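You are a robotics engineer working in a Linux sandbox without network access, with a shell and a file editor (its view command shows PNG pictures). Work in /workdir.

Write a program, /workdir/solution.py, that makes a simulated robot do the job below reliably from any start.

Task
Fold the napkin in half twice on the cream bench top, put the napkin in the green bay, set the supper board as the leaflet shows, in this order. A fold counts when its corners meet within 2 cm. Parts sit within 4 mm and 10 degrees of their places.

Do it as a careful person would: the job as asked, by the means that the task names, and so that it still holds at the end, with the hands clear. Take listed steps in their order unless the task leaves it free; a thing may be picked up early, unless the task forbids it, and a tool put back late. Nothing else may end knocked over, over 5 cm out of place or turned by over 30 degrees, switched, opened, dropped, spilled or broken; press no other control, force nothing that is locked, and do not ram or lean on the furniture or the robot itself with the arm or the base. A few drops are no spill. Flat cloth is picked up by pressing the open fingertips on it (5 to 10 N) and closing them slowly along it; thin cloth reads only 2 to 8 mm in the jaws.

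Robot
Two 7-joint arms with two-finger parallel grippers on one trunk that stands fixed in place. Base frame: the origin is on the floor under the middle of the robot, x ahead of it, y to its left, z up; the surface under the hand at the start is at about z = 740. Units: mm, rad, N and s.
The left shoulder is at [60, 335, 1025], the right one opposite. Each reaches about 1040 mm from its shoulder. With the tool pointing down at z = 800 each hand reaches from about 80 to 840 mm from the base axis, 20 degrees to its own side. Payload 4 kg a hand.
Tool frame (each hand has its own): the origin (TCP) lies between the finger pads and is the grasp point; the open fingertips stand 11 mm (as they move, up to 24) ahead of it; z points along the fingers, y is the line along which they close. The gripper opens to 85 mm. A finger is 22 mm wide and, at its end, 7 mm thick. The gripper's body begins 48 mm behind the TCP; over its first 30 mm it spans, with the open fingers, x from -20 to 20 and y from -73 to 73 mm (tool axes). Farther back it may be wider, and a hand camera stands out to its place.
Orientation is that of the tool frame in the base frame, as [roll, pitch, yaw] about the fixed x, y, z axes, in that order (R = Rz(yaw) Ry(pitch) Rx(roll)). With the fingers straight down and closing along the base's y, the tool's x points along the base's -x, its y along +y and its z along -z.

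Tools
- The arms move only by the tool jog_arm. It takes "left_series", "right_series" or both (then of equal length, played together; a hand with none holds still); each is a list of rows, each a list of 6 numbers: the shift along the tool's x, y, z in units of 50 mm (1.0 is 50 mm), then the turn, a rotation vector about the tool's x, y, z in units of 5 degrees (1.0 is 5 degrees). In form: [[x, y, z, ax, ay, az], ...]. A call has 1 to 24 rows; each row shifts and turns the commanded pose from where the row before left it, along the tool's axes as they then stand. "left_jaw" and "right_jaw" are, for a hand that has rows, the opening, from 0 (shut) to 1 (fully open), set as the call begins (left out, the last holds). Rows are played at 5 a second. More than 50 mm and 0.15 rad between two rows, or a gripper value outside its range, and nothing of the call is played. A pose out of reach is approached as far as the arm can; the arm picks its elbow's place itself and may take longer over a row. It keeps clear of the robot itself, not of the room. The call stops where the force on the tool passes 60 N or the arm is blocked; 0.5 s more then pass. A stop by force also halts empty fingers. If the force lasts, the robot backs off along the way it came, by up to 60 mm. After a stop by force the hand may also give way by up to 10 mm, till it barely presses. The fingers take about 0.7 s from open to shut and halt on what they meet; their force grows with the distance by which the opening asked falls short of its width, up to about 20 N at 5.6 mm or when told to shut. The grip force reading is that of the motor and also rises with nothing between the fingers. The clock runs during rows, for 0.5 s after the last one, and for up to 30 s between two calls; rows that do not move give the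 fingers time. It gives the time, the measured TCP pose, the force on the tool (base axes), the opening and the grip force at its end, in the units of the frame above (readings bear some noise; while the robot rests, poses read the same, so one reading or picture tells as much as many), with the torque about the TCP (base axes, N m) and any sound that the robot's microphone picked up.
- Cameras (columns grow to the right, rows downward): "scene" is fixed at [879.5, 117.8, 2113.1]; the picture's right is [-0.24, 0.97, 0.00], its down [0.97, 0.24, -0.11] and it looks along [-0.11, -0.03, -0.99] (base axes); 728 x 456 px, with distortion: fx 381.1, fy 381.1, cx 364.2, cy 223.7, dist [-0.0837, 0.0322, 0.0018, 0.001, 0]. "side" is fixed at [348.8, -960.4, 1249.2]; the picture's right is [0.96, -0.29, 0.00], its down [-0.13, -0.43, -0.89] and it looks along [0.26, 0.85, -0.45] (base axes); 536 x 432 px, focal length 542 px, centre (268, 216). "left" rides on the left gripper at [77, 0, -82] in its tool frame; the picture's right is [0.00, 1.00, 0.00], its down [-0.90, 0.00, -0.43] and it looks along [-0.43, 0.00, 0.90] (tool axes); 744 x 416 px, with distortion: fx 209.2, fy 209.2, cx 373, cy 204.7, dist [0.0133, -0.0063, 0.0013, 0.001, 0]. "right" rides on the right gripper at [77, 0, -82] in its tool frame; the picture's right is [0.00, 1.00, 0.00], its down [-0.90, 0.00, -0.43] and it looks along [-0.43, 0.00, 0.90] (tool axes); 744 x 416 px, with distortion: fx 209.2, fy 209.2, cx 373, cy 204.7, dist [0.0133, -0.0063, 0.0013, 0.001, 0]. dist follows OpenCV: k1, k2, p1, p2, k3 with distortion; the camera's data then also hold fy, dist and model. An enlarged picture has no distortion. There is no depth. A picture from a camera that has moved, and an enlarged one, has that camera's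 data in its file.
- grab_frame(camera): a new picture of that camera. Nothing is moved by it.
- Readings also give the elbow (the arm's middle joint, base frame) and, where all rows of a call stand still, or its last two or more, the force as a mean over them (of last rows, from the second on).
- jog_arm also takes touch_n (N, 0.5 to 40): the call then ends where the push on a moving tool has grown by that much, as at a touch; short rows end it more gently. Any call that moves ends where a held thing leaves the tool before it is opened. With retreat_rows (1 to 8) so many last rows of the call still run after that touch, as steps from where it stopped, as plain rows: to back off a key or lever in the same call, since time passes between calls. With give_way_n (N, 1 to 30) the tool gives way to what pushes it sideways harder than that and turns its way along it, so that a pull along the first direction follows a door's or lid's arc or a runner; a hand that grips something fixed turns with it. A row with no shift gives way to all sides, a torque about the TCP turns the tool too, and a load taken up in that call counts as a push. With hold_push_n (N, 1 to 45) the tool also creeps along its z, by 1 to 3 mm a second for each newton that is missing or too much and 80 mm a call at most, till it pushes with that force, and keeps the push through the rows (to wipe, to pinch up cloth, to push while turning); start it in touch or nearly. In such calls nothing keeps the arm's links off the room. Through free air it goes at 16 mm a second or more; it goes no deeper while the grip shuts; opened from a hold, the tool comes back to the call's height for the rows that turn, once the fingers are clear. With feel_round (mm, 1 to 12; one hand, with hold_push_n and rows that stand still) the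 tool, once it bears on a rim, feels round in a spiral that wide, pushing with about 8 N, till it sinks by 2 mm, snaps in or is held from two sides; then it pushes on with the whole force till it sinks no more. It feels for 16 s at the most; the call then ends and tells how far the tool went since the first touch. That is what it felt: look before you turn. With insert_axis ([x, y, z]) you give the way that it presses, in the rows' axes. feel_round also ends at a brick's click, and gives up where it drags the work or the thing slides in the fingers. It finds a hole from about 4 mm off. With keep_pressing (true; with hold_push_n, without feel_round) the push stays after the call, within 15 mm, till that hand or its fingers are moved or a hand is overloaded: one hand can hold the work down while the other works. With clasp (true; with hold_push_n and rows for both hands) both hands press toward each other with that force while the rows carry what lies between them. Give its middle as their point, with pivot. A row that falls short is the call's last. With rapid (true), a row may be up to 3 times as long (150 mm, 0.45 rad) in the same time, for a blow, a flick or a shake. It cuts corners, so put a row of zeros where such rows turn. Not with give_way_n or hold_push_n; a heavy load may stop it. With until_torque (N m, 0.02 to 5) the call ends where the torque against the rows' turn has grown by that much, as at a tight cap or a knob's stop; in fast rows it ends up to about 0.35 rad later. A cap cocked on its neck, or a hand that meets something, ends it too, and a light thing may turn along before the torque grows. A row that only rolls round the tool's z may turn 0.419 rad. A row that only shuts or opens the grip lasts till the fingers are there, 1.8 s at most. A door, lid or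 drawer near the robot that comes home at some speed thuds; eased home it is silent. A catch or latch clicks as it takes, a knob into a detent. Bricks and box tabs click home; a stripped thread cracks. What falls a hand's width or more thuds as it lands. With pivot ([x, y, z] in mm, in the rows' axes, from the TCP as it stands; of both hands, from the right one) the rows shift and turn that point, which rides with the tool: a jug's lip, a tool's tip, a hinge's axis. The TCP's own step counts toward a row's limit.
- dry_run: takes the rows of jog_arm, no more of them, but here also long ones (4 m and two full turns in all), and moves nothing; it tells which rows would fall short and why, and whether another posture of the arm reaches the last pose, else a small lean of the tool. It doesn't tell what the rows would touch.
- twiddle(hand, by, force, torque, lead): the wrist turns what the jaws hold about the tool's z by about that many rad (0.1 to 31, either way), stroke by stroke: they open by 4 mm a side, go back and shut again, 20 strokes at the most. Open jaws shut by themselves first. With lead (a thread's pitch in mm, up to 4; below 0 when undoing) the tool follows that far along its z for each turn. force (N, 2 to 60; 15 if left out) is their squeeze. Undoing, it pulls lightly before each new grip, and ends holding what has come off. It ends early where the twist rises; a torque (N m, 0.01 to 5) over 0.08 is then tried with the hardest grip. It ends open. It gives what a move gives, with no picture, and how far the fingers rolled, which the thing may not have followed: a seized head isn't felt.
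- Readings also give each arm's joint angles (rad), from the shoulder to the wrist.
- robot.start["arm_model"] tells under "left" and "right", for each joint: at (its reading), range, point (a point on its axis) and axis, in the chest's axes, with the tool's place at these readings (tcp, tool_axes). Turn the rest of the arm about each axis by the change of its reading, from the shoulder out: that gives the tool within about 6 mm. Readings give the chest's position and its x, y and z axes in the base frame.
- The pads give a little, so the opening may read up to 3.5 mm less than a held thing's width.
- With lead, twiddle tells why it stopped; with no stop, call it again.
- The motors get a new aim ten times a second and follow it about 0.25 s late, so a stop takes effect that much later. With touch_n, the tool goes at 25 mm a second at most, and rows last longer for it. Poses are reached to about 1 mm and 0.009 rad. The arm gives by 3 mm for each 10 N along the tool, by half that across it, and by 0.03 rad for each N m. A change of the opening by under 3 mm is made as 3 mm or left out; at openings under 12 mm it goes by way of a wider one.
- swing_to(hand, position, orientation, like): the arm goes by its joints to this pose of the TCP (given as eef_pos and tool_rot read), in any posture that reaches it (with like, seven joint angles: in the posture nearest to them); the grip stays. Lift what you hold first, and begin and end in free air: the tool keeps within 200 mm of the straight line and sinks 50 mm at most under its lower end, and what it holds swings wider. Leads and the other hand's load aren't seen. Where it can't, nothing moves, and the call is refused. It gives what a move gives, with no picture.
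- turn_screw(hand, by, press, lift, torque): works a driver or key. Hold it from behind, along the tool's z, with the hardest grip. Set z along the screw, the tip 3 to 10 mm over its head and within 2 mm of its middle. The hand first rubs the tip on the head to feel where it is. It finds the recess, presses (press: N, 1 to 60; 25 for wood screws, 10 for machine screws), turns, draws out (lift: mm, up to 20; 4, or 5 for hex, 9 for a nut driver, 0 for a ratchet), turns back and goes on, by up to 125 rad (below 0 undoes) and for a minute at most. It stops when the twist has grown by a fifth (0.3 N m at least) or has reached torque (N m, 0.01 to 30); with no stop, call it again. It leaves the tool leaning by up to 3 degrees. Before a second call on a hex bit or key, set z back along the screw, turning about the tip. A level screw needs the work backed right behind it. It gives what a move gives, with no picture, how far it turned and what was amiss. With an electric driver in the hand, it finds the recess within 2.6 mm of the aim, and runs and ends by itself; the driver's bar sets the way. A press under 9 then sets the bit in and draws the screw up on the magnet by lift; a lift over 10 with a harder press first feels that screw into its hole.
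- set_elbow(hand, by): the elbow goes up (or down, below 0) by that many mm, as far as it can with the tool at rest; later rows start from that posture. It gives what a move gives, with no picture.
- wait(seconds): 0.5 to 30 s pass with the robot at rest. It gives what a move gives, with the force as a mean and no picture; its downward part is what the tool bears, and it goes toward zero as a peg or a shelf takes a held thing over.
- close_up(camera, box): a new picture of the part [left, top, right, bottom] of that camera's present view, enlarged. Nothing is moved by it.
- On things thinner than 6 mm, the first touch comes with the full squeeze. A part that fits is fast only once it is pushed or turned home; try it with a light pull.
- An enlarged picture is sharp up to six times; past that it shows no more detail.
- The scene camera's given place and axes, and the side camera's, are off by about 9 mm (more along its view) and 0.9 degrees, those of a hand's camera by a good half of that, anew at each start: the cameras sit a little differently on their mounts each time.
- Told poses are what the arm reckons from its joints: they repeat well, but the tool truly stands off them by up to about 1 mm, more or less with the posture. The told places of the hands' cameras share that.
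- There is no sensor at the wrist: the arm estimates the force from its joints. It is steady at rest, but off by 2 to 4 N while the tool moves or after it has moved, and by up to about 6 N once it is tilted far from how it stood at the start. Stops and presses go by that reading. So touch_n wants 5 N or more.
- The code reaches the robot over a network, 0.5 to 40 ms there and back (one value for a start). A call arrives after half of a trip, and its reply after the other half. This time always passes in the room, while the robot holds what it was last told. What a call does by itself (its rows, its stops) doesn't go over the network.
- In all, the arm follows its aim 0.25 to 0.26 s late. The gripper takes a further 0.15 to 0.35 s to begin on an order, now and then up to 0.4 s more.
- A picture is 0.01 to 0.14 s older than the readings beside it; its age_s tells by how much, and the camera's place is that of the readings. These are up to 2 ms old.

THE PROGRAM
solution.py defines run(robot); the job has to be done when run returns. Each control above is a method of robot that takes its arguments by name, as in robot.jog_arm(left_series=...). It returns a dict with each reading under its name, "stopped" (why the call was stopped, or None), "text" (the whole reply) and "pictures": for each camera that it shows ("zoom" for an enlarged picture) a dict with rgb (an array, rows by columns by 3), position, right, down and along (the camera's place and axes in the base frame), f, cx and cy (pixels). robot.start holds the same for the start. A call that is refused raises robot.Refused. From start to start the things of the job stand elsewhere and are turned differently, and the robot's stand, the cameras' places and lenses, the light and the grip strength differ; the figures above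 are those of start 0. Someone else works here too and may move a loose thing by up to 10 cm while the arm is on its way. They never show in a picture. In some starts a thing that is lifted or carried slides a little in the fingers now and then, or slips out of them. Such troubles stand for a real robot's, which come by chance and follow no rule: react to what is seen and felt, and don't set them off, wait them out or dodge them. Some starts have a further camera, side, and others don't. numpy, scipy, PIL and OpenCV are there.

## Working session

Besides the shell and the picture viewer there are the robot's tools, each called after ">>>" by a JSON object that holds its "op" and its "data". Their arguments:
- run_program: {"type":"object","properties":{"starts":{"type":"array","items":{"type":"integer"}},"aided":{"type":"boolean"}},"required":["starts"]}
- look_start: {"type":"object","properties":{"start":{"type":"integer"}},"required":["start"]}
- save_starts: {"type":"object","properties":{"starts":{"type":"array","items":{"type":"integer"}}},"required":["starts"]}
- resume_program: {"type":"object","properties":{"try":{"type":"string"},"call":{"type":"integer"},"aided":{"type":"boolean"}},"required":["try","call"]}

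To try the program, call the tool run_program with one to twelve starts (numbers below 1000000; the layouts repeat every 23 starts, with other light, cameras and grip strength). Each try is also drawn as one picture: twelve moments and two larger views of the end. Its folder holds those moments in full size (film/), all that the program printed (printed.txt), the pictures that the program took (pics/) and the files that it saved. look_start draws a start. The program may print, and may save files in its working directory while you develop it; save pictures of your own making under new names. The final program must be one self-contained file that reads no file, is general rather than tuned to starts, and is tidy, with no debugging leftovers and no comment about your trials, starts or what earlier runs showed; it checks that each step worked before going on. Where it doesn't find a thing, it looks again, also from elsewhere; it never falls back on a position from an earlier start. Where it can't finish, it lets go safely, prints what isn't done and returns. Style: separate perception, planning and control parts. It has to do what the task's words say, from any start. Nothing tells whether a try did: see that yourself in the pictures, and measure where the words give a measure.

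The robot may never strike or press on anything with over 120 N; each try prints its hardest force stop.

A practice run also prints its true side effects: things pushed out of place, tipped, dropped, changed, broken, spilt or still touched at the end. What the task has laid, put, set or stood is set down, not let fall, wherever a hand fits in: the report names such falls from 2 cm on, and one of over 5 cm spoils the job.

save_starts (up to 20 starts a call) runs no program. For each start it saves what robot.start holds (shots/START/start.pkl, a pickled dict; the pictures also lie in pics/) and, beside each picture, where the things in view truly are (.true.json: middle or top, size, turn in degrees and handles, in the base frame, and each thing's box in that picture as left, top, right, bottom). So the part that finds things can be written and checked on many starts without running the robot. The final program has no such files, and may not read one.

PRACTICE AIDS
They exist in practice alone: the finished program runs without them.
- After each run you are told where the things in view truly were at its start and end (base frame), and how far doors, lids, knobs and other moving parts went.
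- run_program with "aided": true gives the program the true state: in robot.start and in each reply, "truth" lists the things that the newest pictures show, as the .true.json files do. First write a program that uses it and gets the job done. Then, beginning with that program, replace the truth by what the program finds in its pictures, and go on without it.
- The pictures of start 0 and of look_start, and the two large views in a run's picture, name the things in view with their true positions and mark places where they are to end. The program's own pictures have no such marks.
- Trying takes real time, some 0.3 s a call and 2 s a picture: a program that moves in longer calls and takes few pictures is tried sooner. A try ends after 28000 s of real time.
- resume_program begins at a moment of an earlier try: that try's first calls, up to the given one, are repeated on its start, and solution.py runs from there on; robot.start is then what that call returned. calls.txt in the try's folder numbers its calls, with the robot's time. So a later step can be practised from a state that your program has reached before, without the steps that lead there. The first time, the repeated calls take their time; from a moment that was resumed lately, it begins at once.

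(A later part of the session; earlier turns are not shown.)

```bash
cd /workdir && cat src/7*.py src/8*.py
```

```text
# ======================================================================================
# Control
# ======================================================================================

STILL = [[0.0] * 6]
TOUCH = 5.0
TWISTED = (0.9, 1.7, 0.9, 1.7, 1.7, 1.7, 1.7)   # how far each joint may be from the plain posture


class Rig:
    """The robot's arms and cameras."""

    def __init__(self, robot):
        self.robot = robot
        self.reading = start = robot.start
        self.arms = {hand: Arm(start["arm_model"][hand], np.array(start["chest position"])) for hand in HANDS}
        self.mounts = {camera: np.zeros(6) for camera in start["pictures"]}
        self.tints = {camera: np.zeros(2) for camera in start["pictures"]}
        self.lenses = {camera: View(picture, np.zeros(6), (0, 0)) for camera, picture in start["pictures"].items()}
        self.cameras = {hand: self.pose(hand).inverse() @ self.lenses[hand].told for hand in HANDS}

    def pose(self, hand):
        return Pose(np.array(self.reading[hand + "_eef_pos"], float),
                    Rotation.from_euler("xyz", self.reading[hand + "_tool_rot"]).as_matrix())

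    def width(self, hand):
        return self.reading[hand + "_width"]

    def holds(self, *hands):
        """Whether there is cloth between the shut fingers of all these hands."""
        return all(self.width(hand) > 0.6 for hand in hands)

    def look(self, camera, points=None):
        """An enlarged view that holds these points, or the whole view."""
        lens = self.lenses[camera]
        size = np.array(lens.rgb.shape[1::-1])
        low, high = np.zeros(2), size
        if points is not None:
            if camera in HANDS:
                lens.told = self.pose(camera) @ self.cameras[camera]
            lens.remount(self.mounts[camera])
            pixels = np.clip(lens.project(np.reshape(points, (-1, 3))), 0, size)
            half = size / 2 * np.clip(np.max(np.ptp(pixels, axis=0) / size), 1 / 6, 1)
            middle = np.clip((pixels.min(0) + pixels.max(0)) / 2, half, size - half)
            low, high = middle - half, middle + half
        return self.enlarge(camera, (*low, *high))

    def enlarge(self, camera, box):
        reply = self.robot.close_up(camera=camera, box=[int(round(value)) for value in box])
        return View(reply["pictures"]["zoom"], self.mounts[camera], self.tints[camera])

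    def play(self, rows, opening=None, **options):
        """Plays the rows of each hand. Returns why they were stopped, or None."""
        for first in range(0, len(next(iter(rows.values()))), 24):
            series = {hand + "_series": rows[hand][first:first + 24] for hand in rows}
            if opening is not None:
                series.update({hand + "_jaw": float(np.clip(opening / OPENING, 0, 1)) for hand in rows})
            self.reading = self.robot.jog_arm(**series, **options)
            if self.reading["stopped"]:
                break
        return self.reading["stopped"]

    def rows(self, ways, step, turn):
        """The rows that take the hands through their lists of poses, in step with each other."""
        now = {hand: self.pose(hand) for hand in ways}
        rows = {hand: [] for hand in ways}
        for goals in zip(*ways.values()):
            legs = {hand: (goal.p - now[hand].p, rotvec(now[hand].R.T @ goal.R)) for hand, goal in zip(ways, goals)}
            count = int(np.ceil(max(max(norm(shift) / step, norm(twist) / turn) for shift, twist in legs.values()) - 1e-4))
            for hand, (shift, twist) in legs.items():
                for index in range(count):
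                    axes = now[hand].R @ rot(twist * index / count)
                    rows[hand].append((np.r_[shift @ axes / 50, twist / np.radians(5)] / count).tolist())
            now = dict(zip(ways, goals))
        return {hand: rows[hand] or STILL for hand in rows}

    def follow(self, ways, step=45.0, turn=0.145, opening=None, **options):
        return self.play(self.rows(ways, step, turn), opening, **options)

    def could_follow(self, hand, poses):
        """Whether a hand would get through these poses from where it stands. Nothing moves."""
        rows = self.rows({hand: poses[::-1 - len(poses) // 24][::-1]}, 1000, np.pi)[hand]
        reply = self.robot.dry_run(**{hand + "_series": rows})
        DBG("   dry", reply["text"][:150]) if "every row" not in reply["text"] else None
        return hand + " hand would fall short" not in reply

    def move(self, hand, *poses, **options):
        return self.follow({hand: poses}, **options)

    def way(self, hand, goal, start=None):
        return self.arms[hand].way(start or self.pose(hand), goal, self.reading[hand + "_joint angles"][6])

    def travel(self, hand, goal, clear=140.0, **options):
        """Goes to a pose by way of at least this height over the bench."""
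        start, arm = self.pose(hand), self.arms[hand]
        if norm(flat(goal.p - start.p)) < 25 and norm(rotvec(start.R.T @ goal.R)) < 0.2:
            return self.move(hand, goal, **options)
        ends = [pose.raised(max(0.0, TOP + clear - pose.p[2])) for pose in (start, goal)]
        stop = self.move(hand, ends[0], *self.way(hand, ends[1], ends[0]), goal, **options)
        if stop or (arm.reaches(goal) and norm(self.pose(hand).p - goal.p) > 15):
            self.move(hand, self.pose(hand).raised(30))
            stop = self.move(hand, *self.way(hand, ends[1]), goal)
        return stop

    def settle(self, hand, goal, **options):
        """Goes to a pose nearby and corrects till the tool is there."""
        for _ in range(3):
            self.move(hand, goal, **options)
            if norm(self.pose(hand).p - goal.p) < 0.3:
                break

    def pause(self, hands, rows=1, opening=None, **options):
        return self.play({hand: STILL * rows for hand in hands}, opening, **options)

    def grip(self, hands, opening, **options):
        """Sends the fingers to an opening and waits till they have come to rest."""
        self.pause(hands, 4, opening, **options)
        for _ in range(8):
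            before = [self.width(hand) for hand in hands]
            self.pause(hands, 2, **options)
            if np.allclose([self.width(hand) for hand in hands], before, atol=0.35):
                break

    def touch(self, hand, goal, slack, step=3.0):
        """Goes toward a pose till the tool meets something.

        The force reading can feign a touch, so one that comes more than `slack` early must repeat.
        """
        for _ in range(4):
            before = self.pose(hand).p
            stopped = self.move(hand, goal, step=step, touch_n=TOUCH)
            here = self.pose(hand).p
            if not stopped or norm(here - goal.p) < slack or norm(here - before) < 0.8:
                break

    def downward(self, *hands):
        """Straight down, in the axes of these hands' tools as nearly as may be."""
        return unit(sum(-UP @ self.pose(hand).R for hand in hands)).tolist()

    def swing(self, hand, goal):
        """Goes to a pose in free air by the joints, into the arm's plainest posture. Returns whether that could be done."""
        with suppress(self.robot.Refused):
            self.reading = self.robot.swing_to(hand=hand, position=goal.p.tolist(), like=self.arms[hand].posture(goal),
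                                               orientation=Rotation.from_matrix(goal.R).as_euler("xyz").tolist())
        return self.is_at(hand, goal)

    def rest(self, *hands):
        """Takes hands out of the way, and out of any twisted posture."""
        for hand in hands:
            arm = self.arms[hand]
            goal = arm.rest_pose()
            if norm(self.pose(hand).p - goal.p) > 20:
                self.travel(hand, goal, clear=250)
                angles = np.array(self.reading[hand + "_joint angles"])
                if angles[5] < 0:
                    self.swing(hand, arm.rest_pose(1.3))
                if angles[5] < 0 or np.any(np.abs(angles - arm.posture(goal)) > TWISTED):
                    self.swing(hand, goal)
                    DBG("   twisted", hand, angles.round(2).tolist(), np.round(self.reading[hand + "_joint angles"], 2).tolist())

    def stand_down(self):
        """Sets down whatever the hands hold, and takes them out of the way."""
        for hand in HANDS:
            if self.holds(hand) and self.reading[hand + "_grasp_force"] > 2:
                pose = self.pose(hand)
                self.touch(hand, Pose(above(pose.p, 15), pose.R), 0, step=5)
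                self.grip([hand], self.width(hand) + 2 * SPARE)
                self.move(hand, self.pose(hand).raised(120), step=20)
        self.rest(*HANDS)

    def view_from_above(self, hand, point, distance, half, turn=0.0, lean=0.44):
        """Takes the hand's camera over a point and returns a view of the square round it."""
        pose = self.arms[hand].vantage(self.cameras[hand], point, distance, turn, lean)
        self.travel(hand, pose)
        self.pause([hand])
        return self.look(hand, point + lathe(((half, 0),), 8))

    def view_past_fingers(self, hand, point, distance):
        """Takes the hand's camera over a point and returns the part of its view that the fingers leave free."""
        self.travel(hand, self.arms[hand].vantage(self.cameras[hand], point, distance, lean=0.15, aim=0.3))
        self.pause([hand])
        lens = self.lenses[hand]
        bottom = lens.centre[1] + 0.16 * lens.f
        half = bottom / 2 * lens.rgb.shape[1] / lens.rgb.shape[0]
        return self.enlarge(hand, (lens.centre[0] - half, 0, lens.centre[0] + half, bottom))

    def hover(self, hand, goal, opening, clear=140.0, onward=()):
        """Brings a hand to a pose in free air, in another posture of the arm if it falls short there or on its way onward."""
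        self.travel(hand, goal, clear, opening=opening)
        if not self.is_at(hand, goal) or (onward and not self.could_follow(hand, onward)):
            DBG("  short", hand, self.pose(hand).p - goal.p, np.round(self.reading[hand + "_joint angles"], 2).tolist())
            self.swing(hand, goal.raised(60))
            self.move(hand, goal)
        if not self.is_at(hand, goal):
            raise Failure("the napkin is out of reach")

    def is_at(self, hand, goal):
        pose = self.pose(hand)
        return norm(pose.p - goal.p) < 8 and norm(rotvec(pose.R.T @ goal.R)) < 0.15

    def press(self, ways, opening, push):
        """Brings each hand's fingertips down on cloth, to about its way's first pose. Returns the options that keep up the push."""
        poses = {hand: way[0] for hand, way in ways.items()}
        for hand, pose in poses.items():
            self.hover(hand, pose.raised(60), opening, onward=ways[hand])
        self.follow({hand: [pose.raised(20)] for hand, pose in poses.items()}, step=20)
        bias = np.mean([self.reading[hand + "_ft_force"][2] for hand in poses])
        for hand, pose in poses.items():
            self.touch(hand, pose.raised(-10), 20)
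        hold = dict(hold_push_n=float(np.clip(push + bias / 2, 2, 35)), insert_axis=self.downward(*poses))
        self.pause(poses, 2 + int(push / 5), **hold)
        DBG("   press", bias, [(self.pose(h).p - p.p, self.reading[h + "_ft_force"], round(np.degrees(np.arccos(min(1, -p.R[2, 2]))))) for h, p in poses.items()])
        return hold

    def stroke(self, ways, opening, push):
        """Presses on cloth at each hand's first pose, slides it along through the others and lifts off."""
        hold = self.press(ways, opening, push)
        self.follow({hand: [pose.raised(self.pose(hand).p[2] - poses[0].p[2]) for pose in poses[1:]]
                     for hand, poses in ways.items()}, step=12, turn=0.1, **hold)
        self.follow({hand: [self.pose(hand).raised(70)] for hand in ways})

    def drag(self, hand, way, opening, push, step):
        """Pinches the cloth at a way's first pose and takes it through the others. Returns whether the pinch caught it."""
        hold = self.press({hand: way}, opening, push)
        self.pause([hand], 2, 0, **hold)
        for _ in range(4):
            before = self.width(hand)
            self.pause([hand], 2, **hold)
            if abs(self.width(hand) - before) < 0.35:
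                break
        self.move(hand, self.pose(hand).raised(5 + 0.3 * push), step=6)
        caught = self.holds(hand)
        DBG("  pinch", [(hand, self.width(hand), self.reading[hand + "_grasp_force"])])
        if caught:
            self.move(hand, *way[1:], step=step, turn=0.12)
        return caught

    def unpinch(self, hand, opening, push=3.0):
        """Sets a hand's pleat down and smooths it out as the fingers open."""
        if abs(self.pose(hand).R[2, 1]) < 0.08:
            self.touch(hand, self.pose(hand).raised(-35), 30)
            self.pause([hand], 3, opening, hold_push_n=push, insert_axis=self.downward(hand))
        else:
            self.move(hand, self.pose(hand).raised(-10))
            self.pause([hand], 3, 22)
        self.move(hand, self.pose(hand).raised(70), step=20)


# ======================================================================================
# The job
# ======================================================================================

class Workplace:
    """Finds the bench and the board, and calibrates the hands' cameras on the board."""

    def __init__(self, rig):
        self.rig = rig
        rig.rest(*HANDS)
        rough = self.search_board()
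        seats = rough.out([105, 0, DECK])
        self.near, self.far = sorted(HANDS, key=lambda hand: norm(seats - rig.arms[hand].shoulder))
        self.board = self.calibrate(rough)
        self.bench = self.locate_bench()

    def search_board(self):
        rig = self.rig
        board = find_board(rig.look("scene"))
        for hand, side in ((hand, side) for side in (0.0, 0.7, -0.7) for hand in HANDS):
            if board is not None:
                return board
            spot = above(rig.arms[hand].shoulder + 650 * toward(side))
            board = find_board(rig.view_from_above(hand, spot, 520, 600))
            rig.rest(hand)
        raise Failure("the supper board was not found")

    def overview(self, hand, board):
        """A view of the whole board, from which the camera's colour cast is taken."""
        rig = self.rig
        view = rig.view_from_above(hand, board.p, 420, 200)
        rig.tints[hand] += bench_colour(view, board) - BENCH_COLOUR
        return view

    def calibrate(self, board):
        rig, hand = self.rig, self.near
        for _ in range(3):
            views = [self.overview(hand, board)]
            board = find_board(views[0]) or board
            board, _, _ = fit_board(views, board, rig.mounts[hand], (16, 8))
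            seats = board.out([105, 0, DECK])
            views += [rig.view_from_above(hand, seats, 260, 105, turn, lean)
                      for turn, lean in ((0, 0.25), (1.2, 0.1), (-1.2, 0.1))]
            board, mount, agree = fit_board(views, board, rig.mounts[hand], (12, 8, 4, 3, 2), free_mount=True)
< truncated lines 293-315 >
...(((95, 0),), 8)), []
        for reaches in ((3, 2), (12, 6, 3, 2)):
            board, _, agree = fit_board([view], self.board, self.rig.mounts[hand], reaches)
            DBG("  refit", reaches, agree, board.p - self.board.p)
            fits.append((agree, board))
            if agree > 100:
                break
        agree, board = max(fits, key=price)
        if agree > 55:
            self.board = board
        return agree > 55

    def relocate_board(self, hand):
        """Finds the board anew, wherever it has been pushed."""
        rig = self.rig
        rig.rest(other(hand))
        whole = rig.view_from_above(hand, self.board.p, 440, 290)
        board = find_board(whole) or self.board
        close = rig.view_from_above(hand, board.out([105, 0, DECK]), 280, 130, lean=0.25)
        board, _, agree = fit_board([whole, close], board, rig.mounts[hand], (16, 8, 4, 2))
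        DBG("  relocated", agree, board.p - self.board.p)
        if agree > 120:
            self.board = board


@dataclass
class Hold:
    """A part in a hand: its pose in the tool, and that pose as the hand's camera alone would have it."""
    step: Step
    plan: Transfer
    shape: Kind
    pose: Pose
    seen: Pose


class Setter:
    """Sets the loose parts on the board."""

    def __init__(self, place):
        self.place, self.rig = place, place.rig
        self.loose, self.phantoms = [], []
        self.seated = {}    # the part that each finished step has set
        self.free_spot = None

    def world(self, without=None):
        parts = [part for part in (*self.loose, *self.seated.values()) if part is not without]
        return Surroundings(self.place.bench, self.place.board, parts)

    def follow_board(self, hand, step, empty=False):
        """Keeps up with the board, and with what stands on it, near a step's seat. An empty hand may go and search for it."""
        place, before = self.place, self.place.board
        if not place.follow_board(hand, step.pose(before).p) and empty:
            back = self.rig.pose(hand)
            place.relocate_board(hand)
            self.rig.travel(hand, back)
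            self.rig.pause([hand])
        if norm(step.pose(place.board).p - step.pose(before).p) > 2:
            for part in self.seated.values():
                part.pose = place.board @ before.inverse() @ part.pose

    def add_loose(self, part):
        self.loose = [old for old in self.loose if not same_spot(old, part)] + [part]

    def note(self, view):
        """Brings the list of loose parts up to date with a view."""
        for part in find_parts(view, self.place.board):
            on_bench = np.all(np.abs(self.place.bench.into(part.pose.p)[:2]) < np.array(BENCH_SIZE) / 2 + 10)
            doubtful = part.support < 0.45 and any(same_spot(part, ghost) for ghost in self.phantoms)
            if on_bench and not doubtful and not any(same_spot(part, done) for done in self.seated.values()):
                self.add_loose(part)

    def survey(self, wanted):
        """Looks over the bench from one place after another till the wanted kinds are found."""
        board, bench = self.place.board, self.place.bench
        middle = bench.into(board.p)
        spots = ((-120, 70), (-40, -240), (-150, -120), (-100, 260), (80, -280), (0, 0), (-150, -330), (60, 300))
        for x, y in spots:
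            spot = bench.out(middle + [x, y, 0])
            hand = min(HANDS, key=lambda name: norm(spot - self.rig.arms[name].shoulder)
                       + 150 * (name != self.place.near))
            self.rig.rest(other(hand))
            self.note(self.rig.view_from_above(hand, spot, 400, 230))
            if all(sum(part.kind is kind for part in self.loose) >= wanted.count(kind) for kind in wanted):
                return

    def seat_pose(self, step):
        """Where a part belongs; one that goes on another follows that one's place."""
        pose = step.pose(self.place.board)
        if step.stacked:
            pose.p[:2] = self.seated[LEAFLET[LEAFLET.index(step) - 1]].pose.p[:2]
        return pose

    def next_stop(self, step, part):
        """The step itself; but a part that may lie askew on the board is first stood on the bench."""
        board = self.place.board
        if (self.free_spot is None or not floor_height(board, part.pose.p)
                or norm(part.pose.p - step.pose(board).p) < 2.0 or part.pose.p[2] > TOP + DECK + RIM):
            return step
        return Step(step.kind, tuple(board.into(self.free_spot.p)), play=0, turn=self.free_spot.yaw - board.yaw)

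    def sight(self, hand, part):
        """A close look at a resting part. Returns it as it lies, or None if it isn't there."""
        view = self.rig.look(hand, surround(part, 17))
        return with_star_turn(view, track_part(view, part, resting_motions(part.kind)))

    def approach(self, step):
        """Brings a hand over the part, as it lies when the hand gets there.

        Returns the part, the step that it takes next, and the plan for that.
        """
        rig, kind = self.rig, step.kind
        for _ in range(8):
            if not any(part.kind is kind for part in self.loose):
                self.survey([kind])
            part = max((part for part in self.loose if part.kind is kind),
                       key=lambda part: part.support, default=None)
            if part is None:
                break
            plan = plan_transfer(rig.arms, self.world(part), part, self.seat_pose(self.next_stop(step, part)))
            rig.rest(other(plan.hand))
            rig.travel(plan.hand, plan.grasp(part).raised(HOVER), opening=kind.grip_width + SPARE)
            rig.pause([plan.hand])
            self.loose.remove(part)
            self.note(rig.look(plan.hand, part.pose.p + lathe(((150, 0),), 8)))
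            close = self.sight(plan.hand, part)
            DBG("  approach", kind.name, plan.hand, close and (close.pose.p - part.pose.p, round(close.support, 2)))
            if close is not None:
                self.add_loose(close)
                stop, arm = self.next_stop(step, close), {plan.hand: rig.arms[plan.hand]}
                return close, stop, plan_transfer(arm, self.world(close), close, self.seat_pose(stop))
            self.phantoms.append(part)
        raise Failure(f"the {kind.name} was not found")

    def pick(self, step):
        """Takes hold of a part. Returns the hold, or None if that failed."""
        rig, kind = self.rig, step.kind
        part, stop, plan = self.approach(step)
        hand = plan.hand
        rig.travel(hand, plan.grasp(part).raised(HOVER), clear=0)
        rig.move(hand, plan.grasp(part).raised(kind.height - kind.grip_height + 10), step=30)
        rig.pause([hand])
        seen, hold = self.sight(hand, part), None
        if seen is not None and norm(seen.pose.p - part.pose.p) < 3:
            grasp = plan.grasp(part).moved((seen.pose.p - part.pose.p) / 2)
            rig.touch(hand, grasp, 2, step=4)
            if norm(rig.pose(hand).p - grasp.p) < 4:
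                for opening in closing_steps(kind):
                    rig.grip([hand], opening)
                hold = self.measure_hold(stop, plan, part)
        if hold is None:
            DBG("  pick failed", seen and seen.pose.p - part.pose.p, rig.width(hand), rig.pose(hand).p - plan.grasp(part).p)
            self.let_go(hand, kind)
            return None
        self.loose.remove(part)
        if not floor_height(self.place.board, part.pose.p):
            self.free_spot = part.pose
        return hold

    def measure_hold(self, step, plan, part):
        """How a part that still rests on its surface sits between the closed fingers."""
        rig, hand, kind = self.rig, plan.hand, part.kind
        tool = rig.pose(hand)
        if kind is not PIE and abs(rig.width(hand) + 1 - kind.grip_width) > 4:
            return None
        pose = Pose(part.pose.p, spin(plan.pick_yaw))
        shape = squeezed(kind, tool.R[:, 1] @ pose.R, rig.width(hand))
        view = rig.look(hand, surround(part, 12))
        rested = track_part(view, Part(shape, pose), resting_motions(kind))
        DBG("  hold", rig.width(hand), rig.reading[hand + "_grasp_force"], rested and (tool.R.T @ (rested.pose.p - pose.p), round(rested.support, 2)))
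        if rested is None:
            return None
        seen = fit_outlines(view, shape, rested.pose, sliding_motions(kind, tool))
        return Hold(step, plan, shape, tool.inverse() @ rested.pose, tool.inverse() @ seen.pose)

    def still_held(self, hold):
        """Looks at the part in the hand, and takes in how far it has slid."""
        rig, hand, kind = self.rig, hold.plan.hand, hold.step.kind
        rig.pause([hand])
        if kind is not PIE and rig.width(hand) < closing_steps(kind)[-1] + 3:
            DBG("  lost", rig.width(hand), (rig.pose(hand) @ hold.pose).p)
            return False
        tool = rig.pose(hand)
        before = Part(hold.shape, tool @ hold.seen)
        view = rig.look(hand, surround(before, 16))
        motions = sliding_motions(kind, tool)
        now = track_part(view, before, motions)
        if now is None:
            DBG("  lost or unseen", rig.width(hand), (rig.pose(hand) @ hold.pose).p)
            return kind is not PIE
        still = fit_outlines(view, hold.shape, before.pose, motions[1:2], (1.5, 1.0))
        slide = tool.inverse() @ now.pose @ hold.seen.inverse()
        DBG("  held", rig.width(hand), slide.out(hold.seen.p) - hold.seen.p, np.degrees(rotvec(slide.R))[1].round(1), round(now.support, 2), round(still.support, 2), TRUE(kind, tool @ hold.pose, tool))
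        if still.support < 0.7 * now.support:
            hold.pose, hold.seen = slide @ hold.pose, slide @ hold.seen
        return True

    def let_go(self, hand, kind):
        """Eases off, so that the fingers drag nothing as they open, and draws back."""
        rig = self.rig
        rig.move(hand, rig.pose(hand).raised(1.5))
        rig.grip([hand], kind.grip_width + SPARE)
        rig.move(hand, rig.pose(hand).raised(HOVER), step=20)
        rig.pause([hand])

    def target(self, hold):
        """The tool's pose with the held part in its seat."""
        seat = self.seat_pose(hold.step)
        return Pose(seat.p, spin(seat.yaw + hold.plan.seat_turn)) @ hold.pose.inverse()

    def carry(self, hold):
        """Takes a part, as low as is clear, to just over its seat. Returns whether it is still held."""
        rig, hand, step = self.rig, hold.plan.hand, hold.step
        rig.move(hand, rig.pose(hand).raised(10), step=5)
        for _ in range(4):
            if not self.still_held(hold):
                return False
            start, end = rig.pose(hand), self.target(hold).raised(step.sink + 14)
            load = np.vstack([gripper_points(step.kind.grip_width), hold.pose.out(footprint(step.kind))])
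            way = plan_carry(rig.arms[hand], self.world(), [start, *rig.way(hand, end)], load)
            DBG("  lift", [round(pose.out(load)[:, 2].min() - TOP) for pose in way[::2]])
            if not rig.move(hand, *way, step=30):
                break
        return self.still_held(hold)

    def lower(self, hold):
        """Lowers a part into its seat, trying a little to each side if it meets the rim."""
        rig, hand, step = self.rig, hold.plan.hand, hold.step
        for x, y in ((0, 0), (0, 0), (1, 0), (-1, 0), (0, 1), (0, -1), (2, 0), (-2, 0), (0, 0)):
            if (x, y) == (0, 0):
                rig.move(hand, self.target(hold).raised(step.sink + 14), step=10)
                if not self.still_held(hold):
                    return
                if step in LEAFLET:
                    self.follow_board(hand, step)
            target = self.target(hold)
            target = target.moved(step.play * flat(target.R @ [x, y, 0]))
            rig.settle(hand, target.raised(step.sink + 4), step=12)
            rig.touch(hand, target.raised(-5.0), 7.0, step=1.5 if step.sink < 10 else 2.5)
            DBG("  gap", (x, y), rig.pose(hand).p - target.p, rig.reading[hand + "_ft_force"])
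            if rig.pose(hand).p[2] - target.p[2] < max(2.8, step.sink / 3) or not step.play:
                return
            rig.move(hand, rig.pose(hand).raised(3))
        rig.touch(hand, self.target(hold), 0)

    def is_seated(self, step, part, near=2.8, degrees=7):
        seat = step.pose(self.place.board)
        turn = wrap(part.pose.yaw - seat.yaw, step.kind.period) if step.kind.period else 0.0
        DBG("  seated", seat.into(part.pose.p), round(np.degrees(turn)), round(part.support, 2))
        return norm(part.pose.p - seat.p) < max(near, 3.5 * step.stacked) and abs(turn) < np.radians(degrees)

    def set_part(self, step):
        for _ in range(8):
            hold = self.pick(step)
            if hold is None:
                continue
            hand = hold.plan.hand
            arrived = self.carry(hold)
            if arrived:
                self.lower(hold)
            last_seen = self.rig.pose(hand) @ hold.pose
            self.let_go(hand, step.kind)
            if arrived and hold.step is step:
                self.follow_board(hand, step, empty=True)
            part = self.sight(hand, Part(step.kind, self.seat_pose(hold.step)))
            DBG(step.kind.name, self.rig.reading["time"], part is not None)
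            if part is not None and self.is_seated(step, part):
                self.seated[step] = part
                return
            height = floor_height(self.place.board, last_seen.p)
            self.add_loose(part or Part(step.kind, Pose.level(last_seen.p, last_seen.yaw, height), 2.0))
        raise Failure(f"the {step.kind.name} could not be set in its place")

    def inspect(self):
        """Looks the board over from several sides, and gives up as loose the parts that none shows in their seats."""
        rig, hand = self.rig, self.place.near
        doubted = [step for step in LEAFLET if step.kind not in (HOLDER, CANDLE)]     # the ring vouches for these
        rig.rest(other(hand))
        for turn, lean in ((0, 0.3), (0.9, 0.15), (-0.9, 0.15)):
            if doubted:
                rig.view_from_above(hand, self.place.board.out([105, 0, DECK]), 290, 130, turn, lean)
                self.follow_board(hand, LEAFLET[0], empty=True)
                seen = [self.sight(hand, self.seated[step]) for step in doubted]
                doubted = [step for step, part in zip(doubted, seen) if part is None or not self.is_seated(step, part, 3.7, 9)]
                DBG("INSPECT", [step.kind.name for step in doubted])
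        for step in doubted:
            self.add_loose(self.seated.pop(step))

    def set_board(self):
        for _ in range(3):
            for step in LEAFLET:
                if step not in self.seated:
                    self.set_part(step)
            self.inspect()
            if len(self.seated) == len(LEAFLET):
                return
        raise Failure("a part does not stay in its place")
```

```bash
cd /workdir && cat src/1*.py src/2*.py src/5*.py
```

```text
"""Folds a napkin twice, lays it in the green bay and sets the supper board.

Parts of this file: geometry, knowledge of the things, perception, planning, control, the job.
Lengths are in mm and angles in rad. Heights named z count from the floor, others from the bench.
"""
from contextlib import suppress
from dataclasses import dataclass, replace
from itertools import permutations, product

import cv2
import numpy as np
from scipy.optimize import least_squares
from scipy.spatial.transform import Rotation

# ======================================================================================
# Geometry
# ======================================================================================

TOP = 740.0
UP = np.array([0.0, 0.0, 1.0])
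HANDS = ("left", "right")
SIDES = (1, -1)     # the sign of y on each hand's side


class Failure(Exception):
    """A step could not be done."""


class Unfolded(Failure):
    """The napkin has lost its folds."""


class Unseen(Failure):
    """A thing does not show where it was looked for."""


def other(hand):
    return HANDS[1 - HANDS.index(hand)]


def rot(vector):
    return Rotation.from_rotvec(vector).as_matrix()


def rotvec(matrix):
    return Rotation.from_matrix(matrix).as_rotvec()


def spin(angle):
    return rot(UP * angle)


def norm(vector):
    return float(np.linalg.norm(vector))


def unit(vector):
    return np.asarray(vector, float) / max(norm(vector), 1e-9)


def wrap(angle, period=2 * np.pi):
    return (angle + period / 2) % period - period / 2


def bearing(vector):
    vector = np.asarray(vector, float)
    return np.arctan2(vector[..., 1], vector[..., 0])


def toward(angle):
    return np.stack([np.cos(angle), np.sin(angle), 0.0 * angle], -1)


def flat(vector):
    return np.array([vector[0], vector[1], 0.0])


def above(point, height=0.0):
    """The point at this height over the bench top."""
    return np.array([point[0], point[1], TOP + height])


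@dataclass
class Pose:
    """A place and a set of axes (as columns)."""
    p: np.ndarray
    R: np.ndarray

    @staticmethod
    def level(point, yaw, height=0.0):
        return Pose(above(point, height), spin(yaw))

    @property
    def yaw(self):
        return bearing(self.R[:, 0])

    def out(self, local):
        return np.asarray(local, float) @ self.R.T + self.p

    def into(self, points):
        return (np.asarray(points, float) - self.p) @ self.R

    def __matmul__(self, other):
        return Pose(self.out(other.p), self.R @ other.R)

    def inverse(self):
        return Pose(-self.p @ self.R, self.R.T)

    def moved(self, shift):
        return Pose(self.p + shift, self.R)

    def raised(self, height):
        return self.moved(UP * height)

    def turned(self, angle):
        return Pose(self.p, self.R @ spin(angle))

    def along(self, x, y=0.0, z=0.0):
        return Pose(self.out([x, y, z]), self.R)

    def blend(self, other, share):
        return Pose(self.p + share * (other.p - self.p),
                    self.R @ rot(share * rotvec(self.R.T @ other.R)))


def lathe(profile, count=48):
    """Points on a solid of revolution about z, from its (radius, height) profile."""
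    angle = np.linspace(0, 2 * np.pi, count, endpoint=False)
    return np.vstack([np.c_[r * np.cos(angle), r * np.sin(angle), np.full(count, h)]
                      for r, h in profile])


# ======================================================================================
# Knowledge of the things
# ======================================================================================

BENCH_SIZE = (700.0, 1200.0)
BENCH_COLOUR = (0.09, 0.13)

SIDE = 314.0        # of the napkin
CELL = SIDE / 8     # between its white lines
HEM = 37.0          # from the last of them to its edge
HALF_FOLDED = 150.5     # from a fold to the edges that meet
STRIP = (HALF_FOLDED, 308.0)
SQUARE = (HALF_FOLDED, HALF_FOLDED)
DIAGONAL = SIDE * np.sqrt(2)
SQUARE_DIAGONAL = HALF_FOLDED * np.sqrt(2)
INSET = 33.0        # how far within a corner it is pinched

# The board's x runs from the bay to the seats, its y away from the carrot's slot.
BOARD_HALF = (205.0, 108.0)
DECK = 12.0
RIM = 4.0
BAY_MIDDLE = (-100.0, 0.0, DECK)
BAY_HALF = 96.5
BAY_WALL = 26.0
SEAT_RINGS = ((50, 68, 24.3), (160, 68, 23.3), (105, 35, 16.8), (50, -12, 23.3), (160, -12, 23.3))
SLOT = (105, -78, 60.0, 15.5)
SOCKET_FLOOR = 18.0
SOCKET_TOP = 34.0


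@dataclass(frozen=True, eq=False)
class Kind:
    """A sort of loose part. Its frame stands on the surface under it, with z up."""
    name: str
    colour: str
    pieces: tuple               # convex sets of points whose outlines show; the first has the colour
    radius: float
    height: float
    grip_width: float = 0.0
    grip_height: float = 0.0    # how far down the fingertips go
    fill: tuple = (0.7, 1.0)    # least and greatest share of the first piece that has the colour
    gap: float = 3.0            # how far apart the scraps of that colour lie
    proof: float = 0.45         # the share of its outlines that a picture has to bear out
    period: float = 0.0         # the turn after which it looks the same; 0 if any turn will do
    star: tuple = ()            # radius, height and bearing of a point of its stars


def turned(*profiles):
    return tuple(lathe(profile) for profile in profiles)


def carrot_points():
    """The carrot on its side, pointing along x, about the middle of its length."""
    points = lathe(((7.0, -54.5), (13.0, -47.5), (6.1, 49.0), (2.6, 54.5)))
    return points[:, [2, 0, 1]] @ rot([0, 0.072, 0]).T + [0, 0, 9.3]


CLEMENTINE = Kind("clementine", "orange",
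                  turned([(24 * np.cos(t), 19.3 + 21.3 * np.sin(t)) for t in np.linspace(-1.2, 1.3, 21)]),
                  24.5, 40, 49, 11, proof=0.3)
PIE = Kind("mince pie", "filling", turned([(20.6, 22.7)], [(27, 18), (27.3, 19.7), (26.3, 20.4)]),
           27.5, 23, 55, 8, fill=(0.25, 0.8), gap=7, period=2 * np.pi / 5, star=(14.5, 23, np.pi / 2))
CARROT = Kind("carrot", "orange", (carrot_points(),), 13, 26, 21, 4, period=2 * np.pi)
HOLDER = Kind("candle holder", "gold",
              turned([(22.2, 0.5), (22.2, 4.8), (11.8, 33.8)], [(11.8, 33.8)], [(8.2, 33.8)],
                     [(11.8, 17.7), (11.8, 33.8)]),
              22.5, SOCKET_TOP, 24, 14, fill=(0.5, 1.0), proof=0.25)
CANDLE = Kind("candle", "green", turned([(7.8, 0.3), (7.8, 45.6), (3.2, 51.6)]), 8, 58, 16, 25, proof=0.25)
RING = Kind("candle ring", "red", turned([(15.7, 0), (15.7, 8.8)], [(8.6, 8.8)]),
            16, 9, 32, 1.5, fill=(0.25, 0.88), gap=9, period=np.pi / 3, star=(12.3, 9, 0))
BOTTLE = Kind("milk bottle", "red",
              turned([(15.2, 81.5), (15.2, 90.7), (14.2, 91.7)], [(23.3, 0), (23.3, 55.6)]),
              23.5, 92, 31, 74, fill=(0.88, 1.0))
REST = Kind("candle rest", "brown", turned([(20, 0), (20, 16)], [(8.5, 16)]), 20, 16, fill=(0.6, 1.0))
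KINDS = (CLEMENTINE, PIE, CARROT, HOLDER, CANDLE, RING, BOTTLE, REST)


@dataclass(frozen=True, eq=False)
class Step:
    """A part and where it goes, in the board's frame."""
    kind: Kind
    seat: tuple
    sink: float = RIM       # how deep it sinks into its seat
    play: float = 1.5       # how far to try to each side if it meets the rim
    stacked: bool = False   # whether it goes on the part before it
    turn: float = 0.0

    def pose(self, board):
        return board @ Pose(np.array(self.seat, float), spin(self.turn))


LEAFLET = (Step(CLEMENTINE, (105, 35, DECK)),
           Step(PIE, (50, -12, DECK)),
           Step(PIE, (160, -12, DECK)),
           Step(CARROT, (105, -78, DECK), play=0),
           Step(HOLDER, (160, 68, DECK)),
           Step(CANDLE, (160, 68, DECK + SOCKET_FLOOR), SOCKET_TOP - SOCKET_FLOOR, 0.8, True),
           Step(RING, (160, 68, DECK + SOCKET_TOP), SOCKET_FLOOR + CANDLE.height - SOCKET_TOP, 0.9, True),
           Step(BOTTLE, (50, 68, DECK)))


@dataclass(eq=False)
class Part:
    kind: Kind
    pose: Pose
    support: float = 0.0    # the share of its outlines that the picture bears out


def same_spot(part, second):
    return norm(flat(part.pose.p - second.pose.p)) < 0.8 * (part.kind.radius + second.kind.radius)


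def footprint(kind):
    """Points round the underside of a part."""
    return kind.pieces[0][::6] if kind is CARROT else lathe(((kind.radius, 0),), 12)


def closing_steps(kind):
    """The openings by which the fingers close on a part; a pie takes only a slow, light squeeze."""
    return (58.0, 54.5, 51.2, 48.0) if kind is PIE else (kind.grip_width - 10,)


def squeezed(kind, axis, width):
    """The shape of a part between fingers that close along this axis: a pie gives, the others don't."""
    give = max(0.0, 1 - (width + 1.5) / kind.grip_width) if kind is PIE else 0.0
    return replace(kind, pieces=tuple(piece - give * np.outer(piece @ axis, axis) for piece in kind.pieces))


# ======================================================================================
# Planning
# ======================================================================================

OPENING = 85.0
WRIST = 310.0       # from the TCP back to the wrist
REACH = 715.0       # the farthest that the wrist should be from the shoulder
PAD = 11.0          # half a finger's width
HOVER = 75.0        # how far over its grasp a hand stops to look
SPARE = 12.0        # how much wider than a part the fingers open


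def price(option):
    """The figure that an option is rated by, which comes first in it."""
    return option[0]


def tip_length(opening):
    """How far the fingertips stand ahead of the TCP."""
    return float(np.interp(opening, (0, 25, 42, 64, 85), (23.9, 23.9, 22.0, 17.6, 11.0)))


def tool_axes(side, lean=0.0, roll=0.0):
    """Fingers down and the camera toward `side`; a lean points the fingers that way too."""
    return spin(side) @ rot([roll, 0, 0]) @ rot([0, -lean, 0]) @ np.diag([1.0, -1.0, -1.0])


class Arm:
    """What an arm can reach."""

    def __init__(self, model, chest):
        self.shoulder = np.array(model["point"][1]) + chest
        self.pan_sign = np.sign(model["axis"][0][2])
        self.roll_sign = np.sign(np.dot(model["axis"][6], model["tool_axes"][2]))

    def stretch(self, pose):
        return norm(pose.out([0, 0, -WRIST]) - self.shoulder)

    def reaches(self, *poses):
        return all(self.stretch(pose) < REACH for pose in poses)

    def outward(self, point):
        return bearing(point - self.shoulder)

    def posture(self, pose):
        """Rough joint angles for a pose, from which each joint has room: the elbow up and a little out.

        For a tool that is near level the forearm rolls outward, so that the wrist bends sideways.
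        """
        level = 1 + pose.R[2, 2]
        pan = self.pan_sign * self.outward(pose.out([0, 0, -WRIST]))
        return [float(angle) for angle in (pan - 0.3, 0.8, -0.4, 1.8, 0.3 + 1.8 * level, 1.0, 0.0)]

    def way(self, start, goal, last_joint):
        """Poses from start to goal that roll the wrist the way which keeps it off its stops."""
        change = Rotation.from_matrix(start.R.T @ goal.R).as_quat()
        twist = wrap(2 * np.arctan2(change[2], change[3]))
        swing = rotvec(start.R.T @ goal.R @ spin(-twist))
        drift = wrap(self.outward(goal.p) - self.outward(start.p))
        twist = min((twist, twist - np.sign(twist) * 2 * np.pi),
                    key=lambda turn: abs(last_joint + self.roll_sign * (turn + drift)))
        count = int(1 + np.hypot(twist, norm(swing)) / 0.28)
        return [Pose(start.p + share * (goal.p - start.p), start.R @ rot(share * swing) @ spin(share * twist))
                for share in np.arange(1, count + 1) / count]

    def rest_pose(self, lean=0.2):
        """A pose out of the way. The wrist stays where it is for any lean, and is about straight at 1.3."""
        side = np.sign(self.shoulder[1]) * 0.75
        return Pose(above(self.shoulder + 308 * toward(side), 664), tool_axes(side, lean)).along(0, 0, WRIST)

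    def vantage(self, camera, point, distance, turn=0.0, lean=0.44, aim=0.12):
        """A tool pose whose camera faces the point from about this far, leaning as much as it must."""
        side = self.outward(point)
        for extra in np.arange(0, 0.9, 0.04):
            axes = rot(-(lean + extra) * toward(side + np.pi / 2)) @ tool_axes(side + turn)
            sight = axes @ camera.R @ unit([0, -aim, 1])
            pose = Pose(point - distance * sight - axes @ camera.p, axes)
            if self.reaches(pose):
                break
        while not self.reaches(pose):
            pose = pose.moved(-10 * toward(side))
        return pose


def gripper_points(opening):
    """Points on the outside of the fingers, the gripper's body and the camera, in the tool frame."""
    tip, half = tip_length(opening), opening / 2
    sections = [(PAD, half, tip), (PAD, half + 7, tip), (PAD, half + 12, tip - 12), (PAD, half + 13, tip - 30),
                (18, half + 28, tip - 48), (20, 25, -48), (20, 73, -55), (38, 60, -90)]
    points = [(sx * x, sy * y, z) for x, y, z in sections for sx in (-1, 0, 1) for sy in (-1, 1)]
    points += [(x, y, z) for x, z in ((50, -72), (75, -64), (100, -72)) for y in (-24, 0, 24)]
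    return np.array(points, float)


def columns(part):
    """Rows of x, y, radius and top z of upright cylinders that hold a part."""
    kind, pose = part.kind, part.pose
    if kind is CARROT:
        centres = pose.out([(x, 0, 9) for x in np.linspace(-45, 45, 7)])
        return np.c_[centres[:, :2], np.linspace(15, 10, 7), centres[:, 2] + np.linspace(17, 7, 7)]
    centres = pose.out([(0, 0, h) for h in np.linspace(0, kind.height, 4)])
    top = centres[:, 2].max() + kind.radius * norm(pose.R[:2, 2])
    return np.c_[centres[:, :2], np.full(4, kind.radius), np.full(4, top)]


class Surroundings:
    """The things that a hand has to keep clear of."""

    def __init__(self, bench, board, parts):
        self.bench, self.board = bench, board
        self.columns = np.vstack([np.array([[0.0, 0.0, 0.0, 0.0]])] + [columns(part) for part in parts])

    def gaps(self, points, deck):
        """How far each point lies beside, and how far over, each part, the board (up to `deck`) and its bay."""
        local = self.board.into(points)
        aside = [np.linalg.norm(points[:, None, :2] - self.columns[:, :2], axis=2) - self.columns[:, 2],
                 (np.abs(local[:, :2]) - BOARD_HALF).max(1), np.abs(local[:, :2] - BAY_MIDDLE[:2]).max(1) - BAY_HALF - 6]
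        return np.column_stack(aside), points[:, 2:] - np.r_[self.columns[:, 3], TOP + deck, TOP + BAY_WALL + 6]

    def clearance(self, points):
        return float(np.maximum(*self.gaps(points, DECK - 4)).min())

    def lift(self, points, margin=13.0):
        """How much these points must rise to pass clear of everything."""
        aside, over = self.gaps(points, DECK + RIM)
        return float(np.max(margin - over[aside < margin], initial=0.0))

    def cost(self, points):
        """Grows as the points come near a thing, or near the leaflet at the back of the bench."""
        local = self.bench.into(points)
        beyond = max(0.0, np.max(local[:, 0] - 0.3 * local[:, 2]) - 30)
        clearance = self.clearance(points)
        return 0.03 * max(0.0, 12 - clearance) + 0.5 * max(0.0, 3 - clearance) + 0.01 * beyond


def grip_on(kind, side, lean, roll=0.0):
    """The tool's pose in a part's frame when it holds that part."""
    axes = tool_axes(side, lean, roll)
    tip = tip_length(kind.grip_width)
    contact = np.array([-np.clip(20 * np.sin(lean), -5, 5), 0, tip - 4])
    if kind is CARROT:
        pose = Pose(np.array([-4.0, 0, 9.6]) - axes @ contact, axes)
    else:
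        pose = Pose(-axes @ contact, axes)
    lowest = pose.out(gripper_points(kind.grip_width + SPARE * (kind is CARROT))[:12])[:, 2].min()
    if kind is CARROT:
        return pose.raised(np.clip(1.5 - lowest, -2, 2))
    return pose.raised(kind.grip_height - lowest)


@dataclass
class Transfer:
    """How a part is taken to its seat: by which hand and grip, and how it is turned at each end."""
    kind: Kind
    hand: str
    grip: Pose
    pick_yaw: float
    seat_turn: float

    def grasp(self, part):
        return Pose(part.pose.p, spin(self.pick_yaw)) @ self.grip


def plan_transfer(arms, world, part, seat):
    """The plainest way to take a part to its seat that is within reach and clear of other things."""
    kind = part.kind
    points = gripper_points(kind.grip_width + SPARE)
    if kind is CARROT:
        grips = [(side, lean, roll) for side in (0, np.pi) for lean in np.radians(np.arange(-30, 41, 10))
                 for roll in np.radians(np.arange(-30, 31, 5))]
    else:
        grips = [(0, lean, 0) for lean in np.radians(np.arange(0, 41, 4))]

    def rate(arm, grip, spot, yaw):
        tool = Pose(spot, spin(yaw)) @ grip
        off = wrap(tool.yaw - arm.outward(spot))
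        if abs(off) > 2.4 or not arm.reaches(tool, tool.raised(70)):
            return np.inf
        return 0.12 * off ** 2 + world.cost(tool.out(points))

    best, best_cost = None, np.inf
    for side, lean, roll in sorted(grips, key=lambda grip: abs(grip[1]) + 3 * abs(grip[2])):
        effort = abs(lean) + 3 * abs(roll)
        if effort > best_cost:
            break
        grip = grip_on(kind, side, lean, roll)
        for hand, arm in arms.items():
            turns = [0.0] if kind is CARROT else np.radians(np.arange(0, 360, 6))
            picks = [rate(arm, grip, part.pose.p, part.pose.yaw + turn) for turn in turns]
            places = [rate(arm, grip, seat.p, seat.yaw + turn) for turn in turns]
            costs = effort + np.add.outer(picks, places)
            if kind.period:
                costs[np.abs(wrap(np.subtract.outer(turns, turns), kind.period)) > 0.01] = np.inf
            pick, place = np.unravel_index(np.argmin(costs), costs.shape)
            if costs[pick, place] < best_cost:
                best_cost = costs[pick, place]
                best = Transfer(kind, hand, grip, part.pose.yaw + turns[pick], turns[place])
    if best is None:
        raise Failure(f"the {kind.name} is out of reach")
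    return best


def plan_carry(arm, world, turning, load):
    """The tool's poses that take a load from the first to the last of the `turning` poses, with their turns.

    The way goes round or over what stands between, as low as may be, since the load may slip out.
    """
    start, end = turning[0], turning[-1]
    floor = start.p[2] + TOP + 18 - start.out(load)[:, 2].min()
    options = []
    for via in [(start.p + end.p) / 2] + [end.p + reach * toward(turn * np.pi / 6) for reach in (120, 220) for turn in range(12)]:
        corners = np.array([flat(start.p), flat(via), flat(end.p)])
        ends = np.r_[0, np.cumsum(np.linalg.norm(np.diff(corners, axis=0), axis=1))]
        shares = np.linspace(0, 1, int(ends[-1] / 20) + len(turning))
        poses = []
        for share in shares:
            index, rest = divmod(min(share, 1 - 1e-9) * (len(turning) - 1), 1)
            point = [np.interp(share * ends[-1], ends, axis) for axis in corners.T]
            poses.append(Pose(point + floor * UP, turning[int(index)].blend(turning[int(index) + 1], rest).R))
        lifts = np.array([world.lift(pose.out(load)) for pose in poses])
        lifts[-1] = max(lifts[-1], end.p[2] - floor)
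        lifts = (lifts - np.maximum(np.abs(shares - shares[:, None]) * ends[-1] - 20, 0)).max(1)
        poses = [pose.raised(lift) for pose, lift in zip(poses, lifts)]
        brink = np.abs(world.bench.into([pose.p for pose in poses])[:, :2]) - np.divide(BENCH_SIZE, 2) + 50
        trouble = (np.maximum(brink, 0).sum(1) + [max(0.0, arm.stretch(pose) - REACH) for pose in poses]
                   + [100 * world.cost(pose.out(load)) for pose in poses])
        options.append((ends[-1] * np.mean(12 + lifts + 4 * trouble), poses + [end]))
    return min(options, key=price)[1]
```

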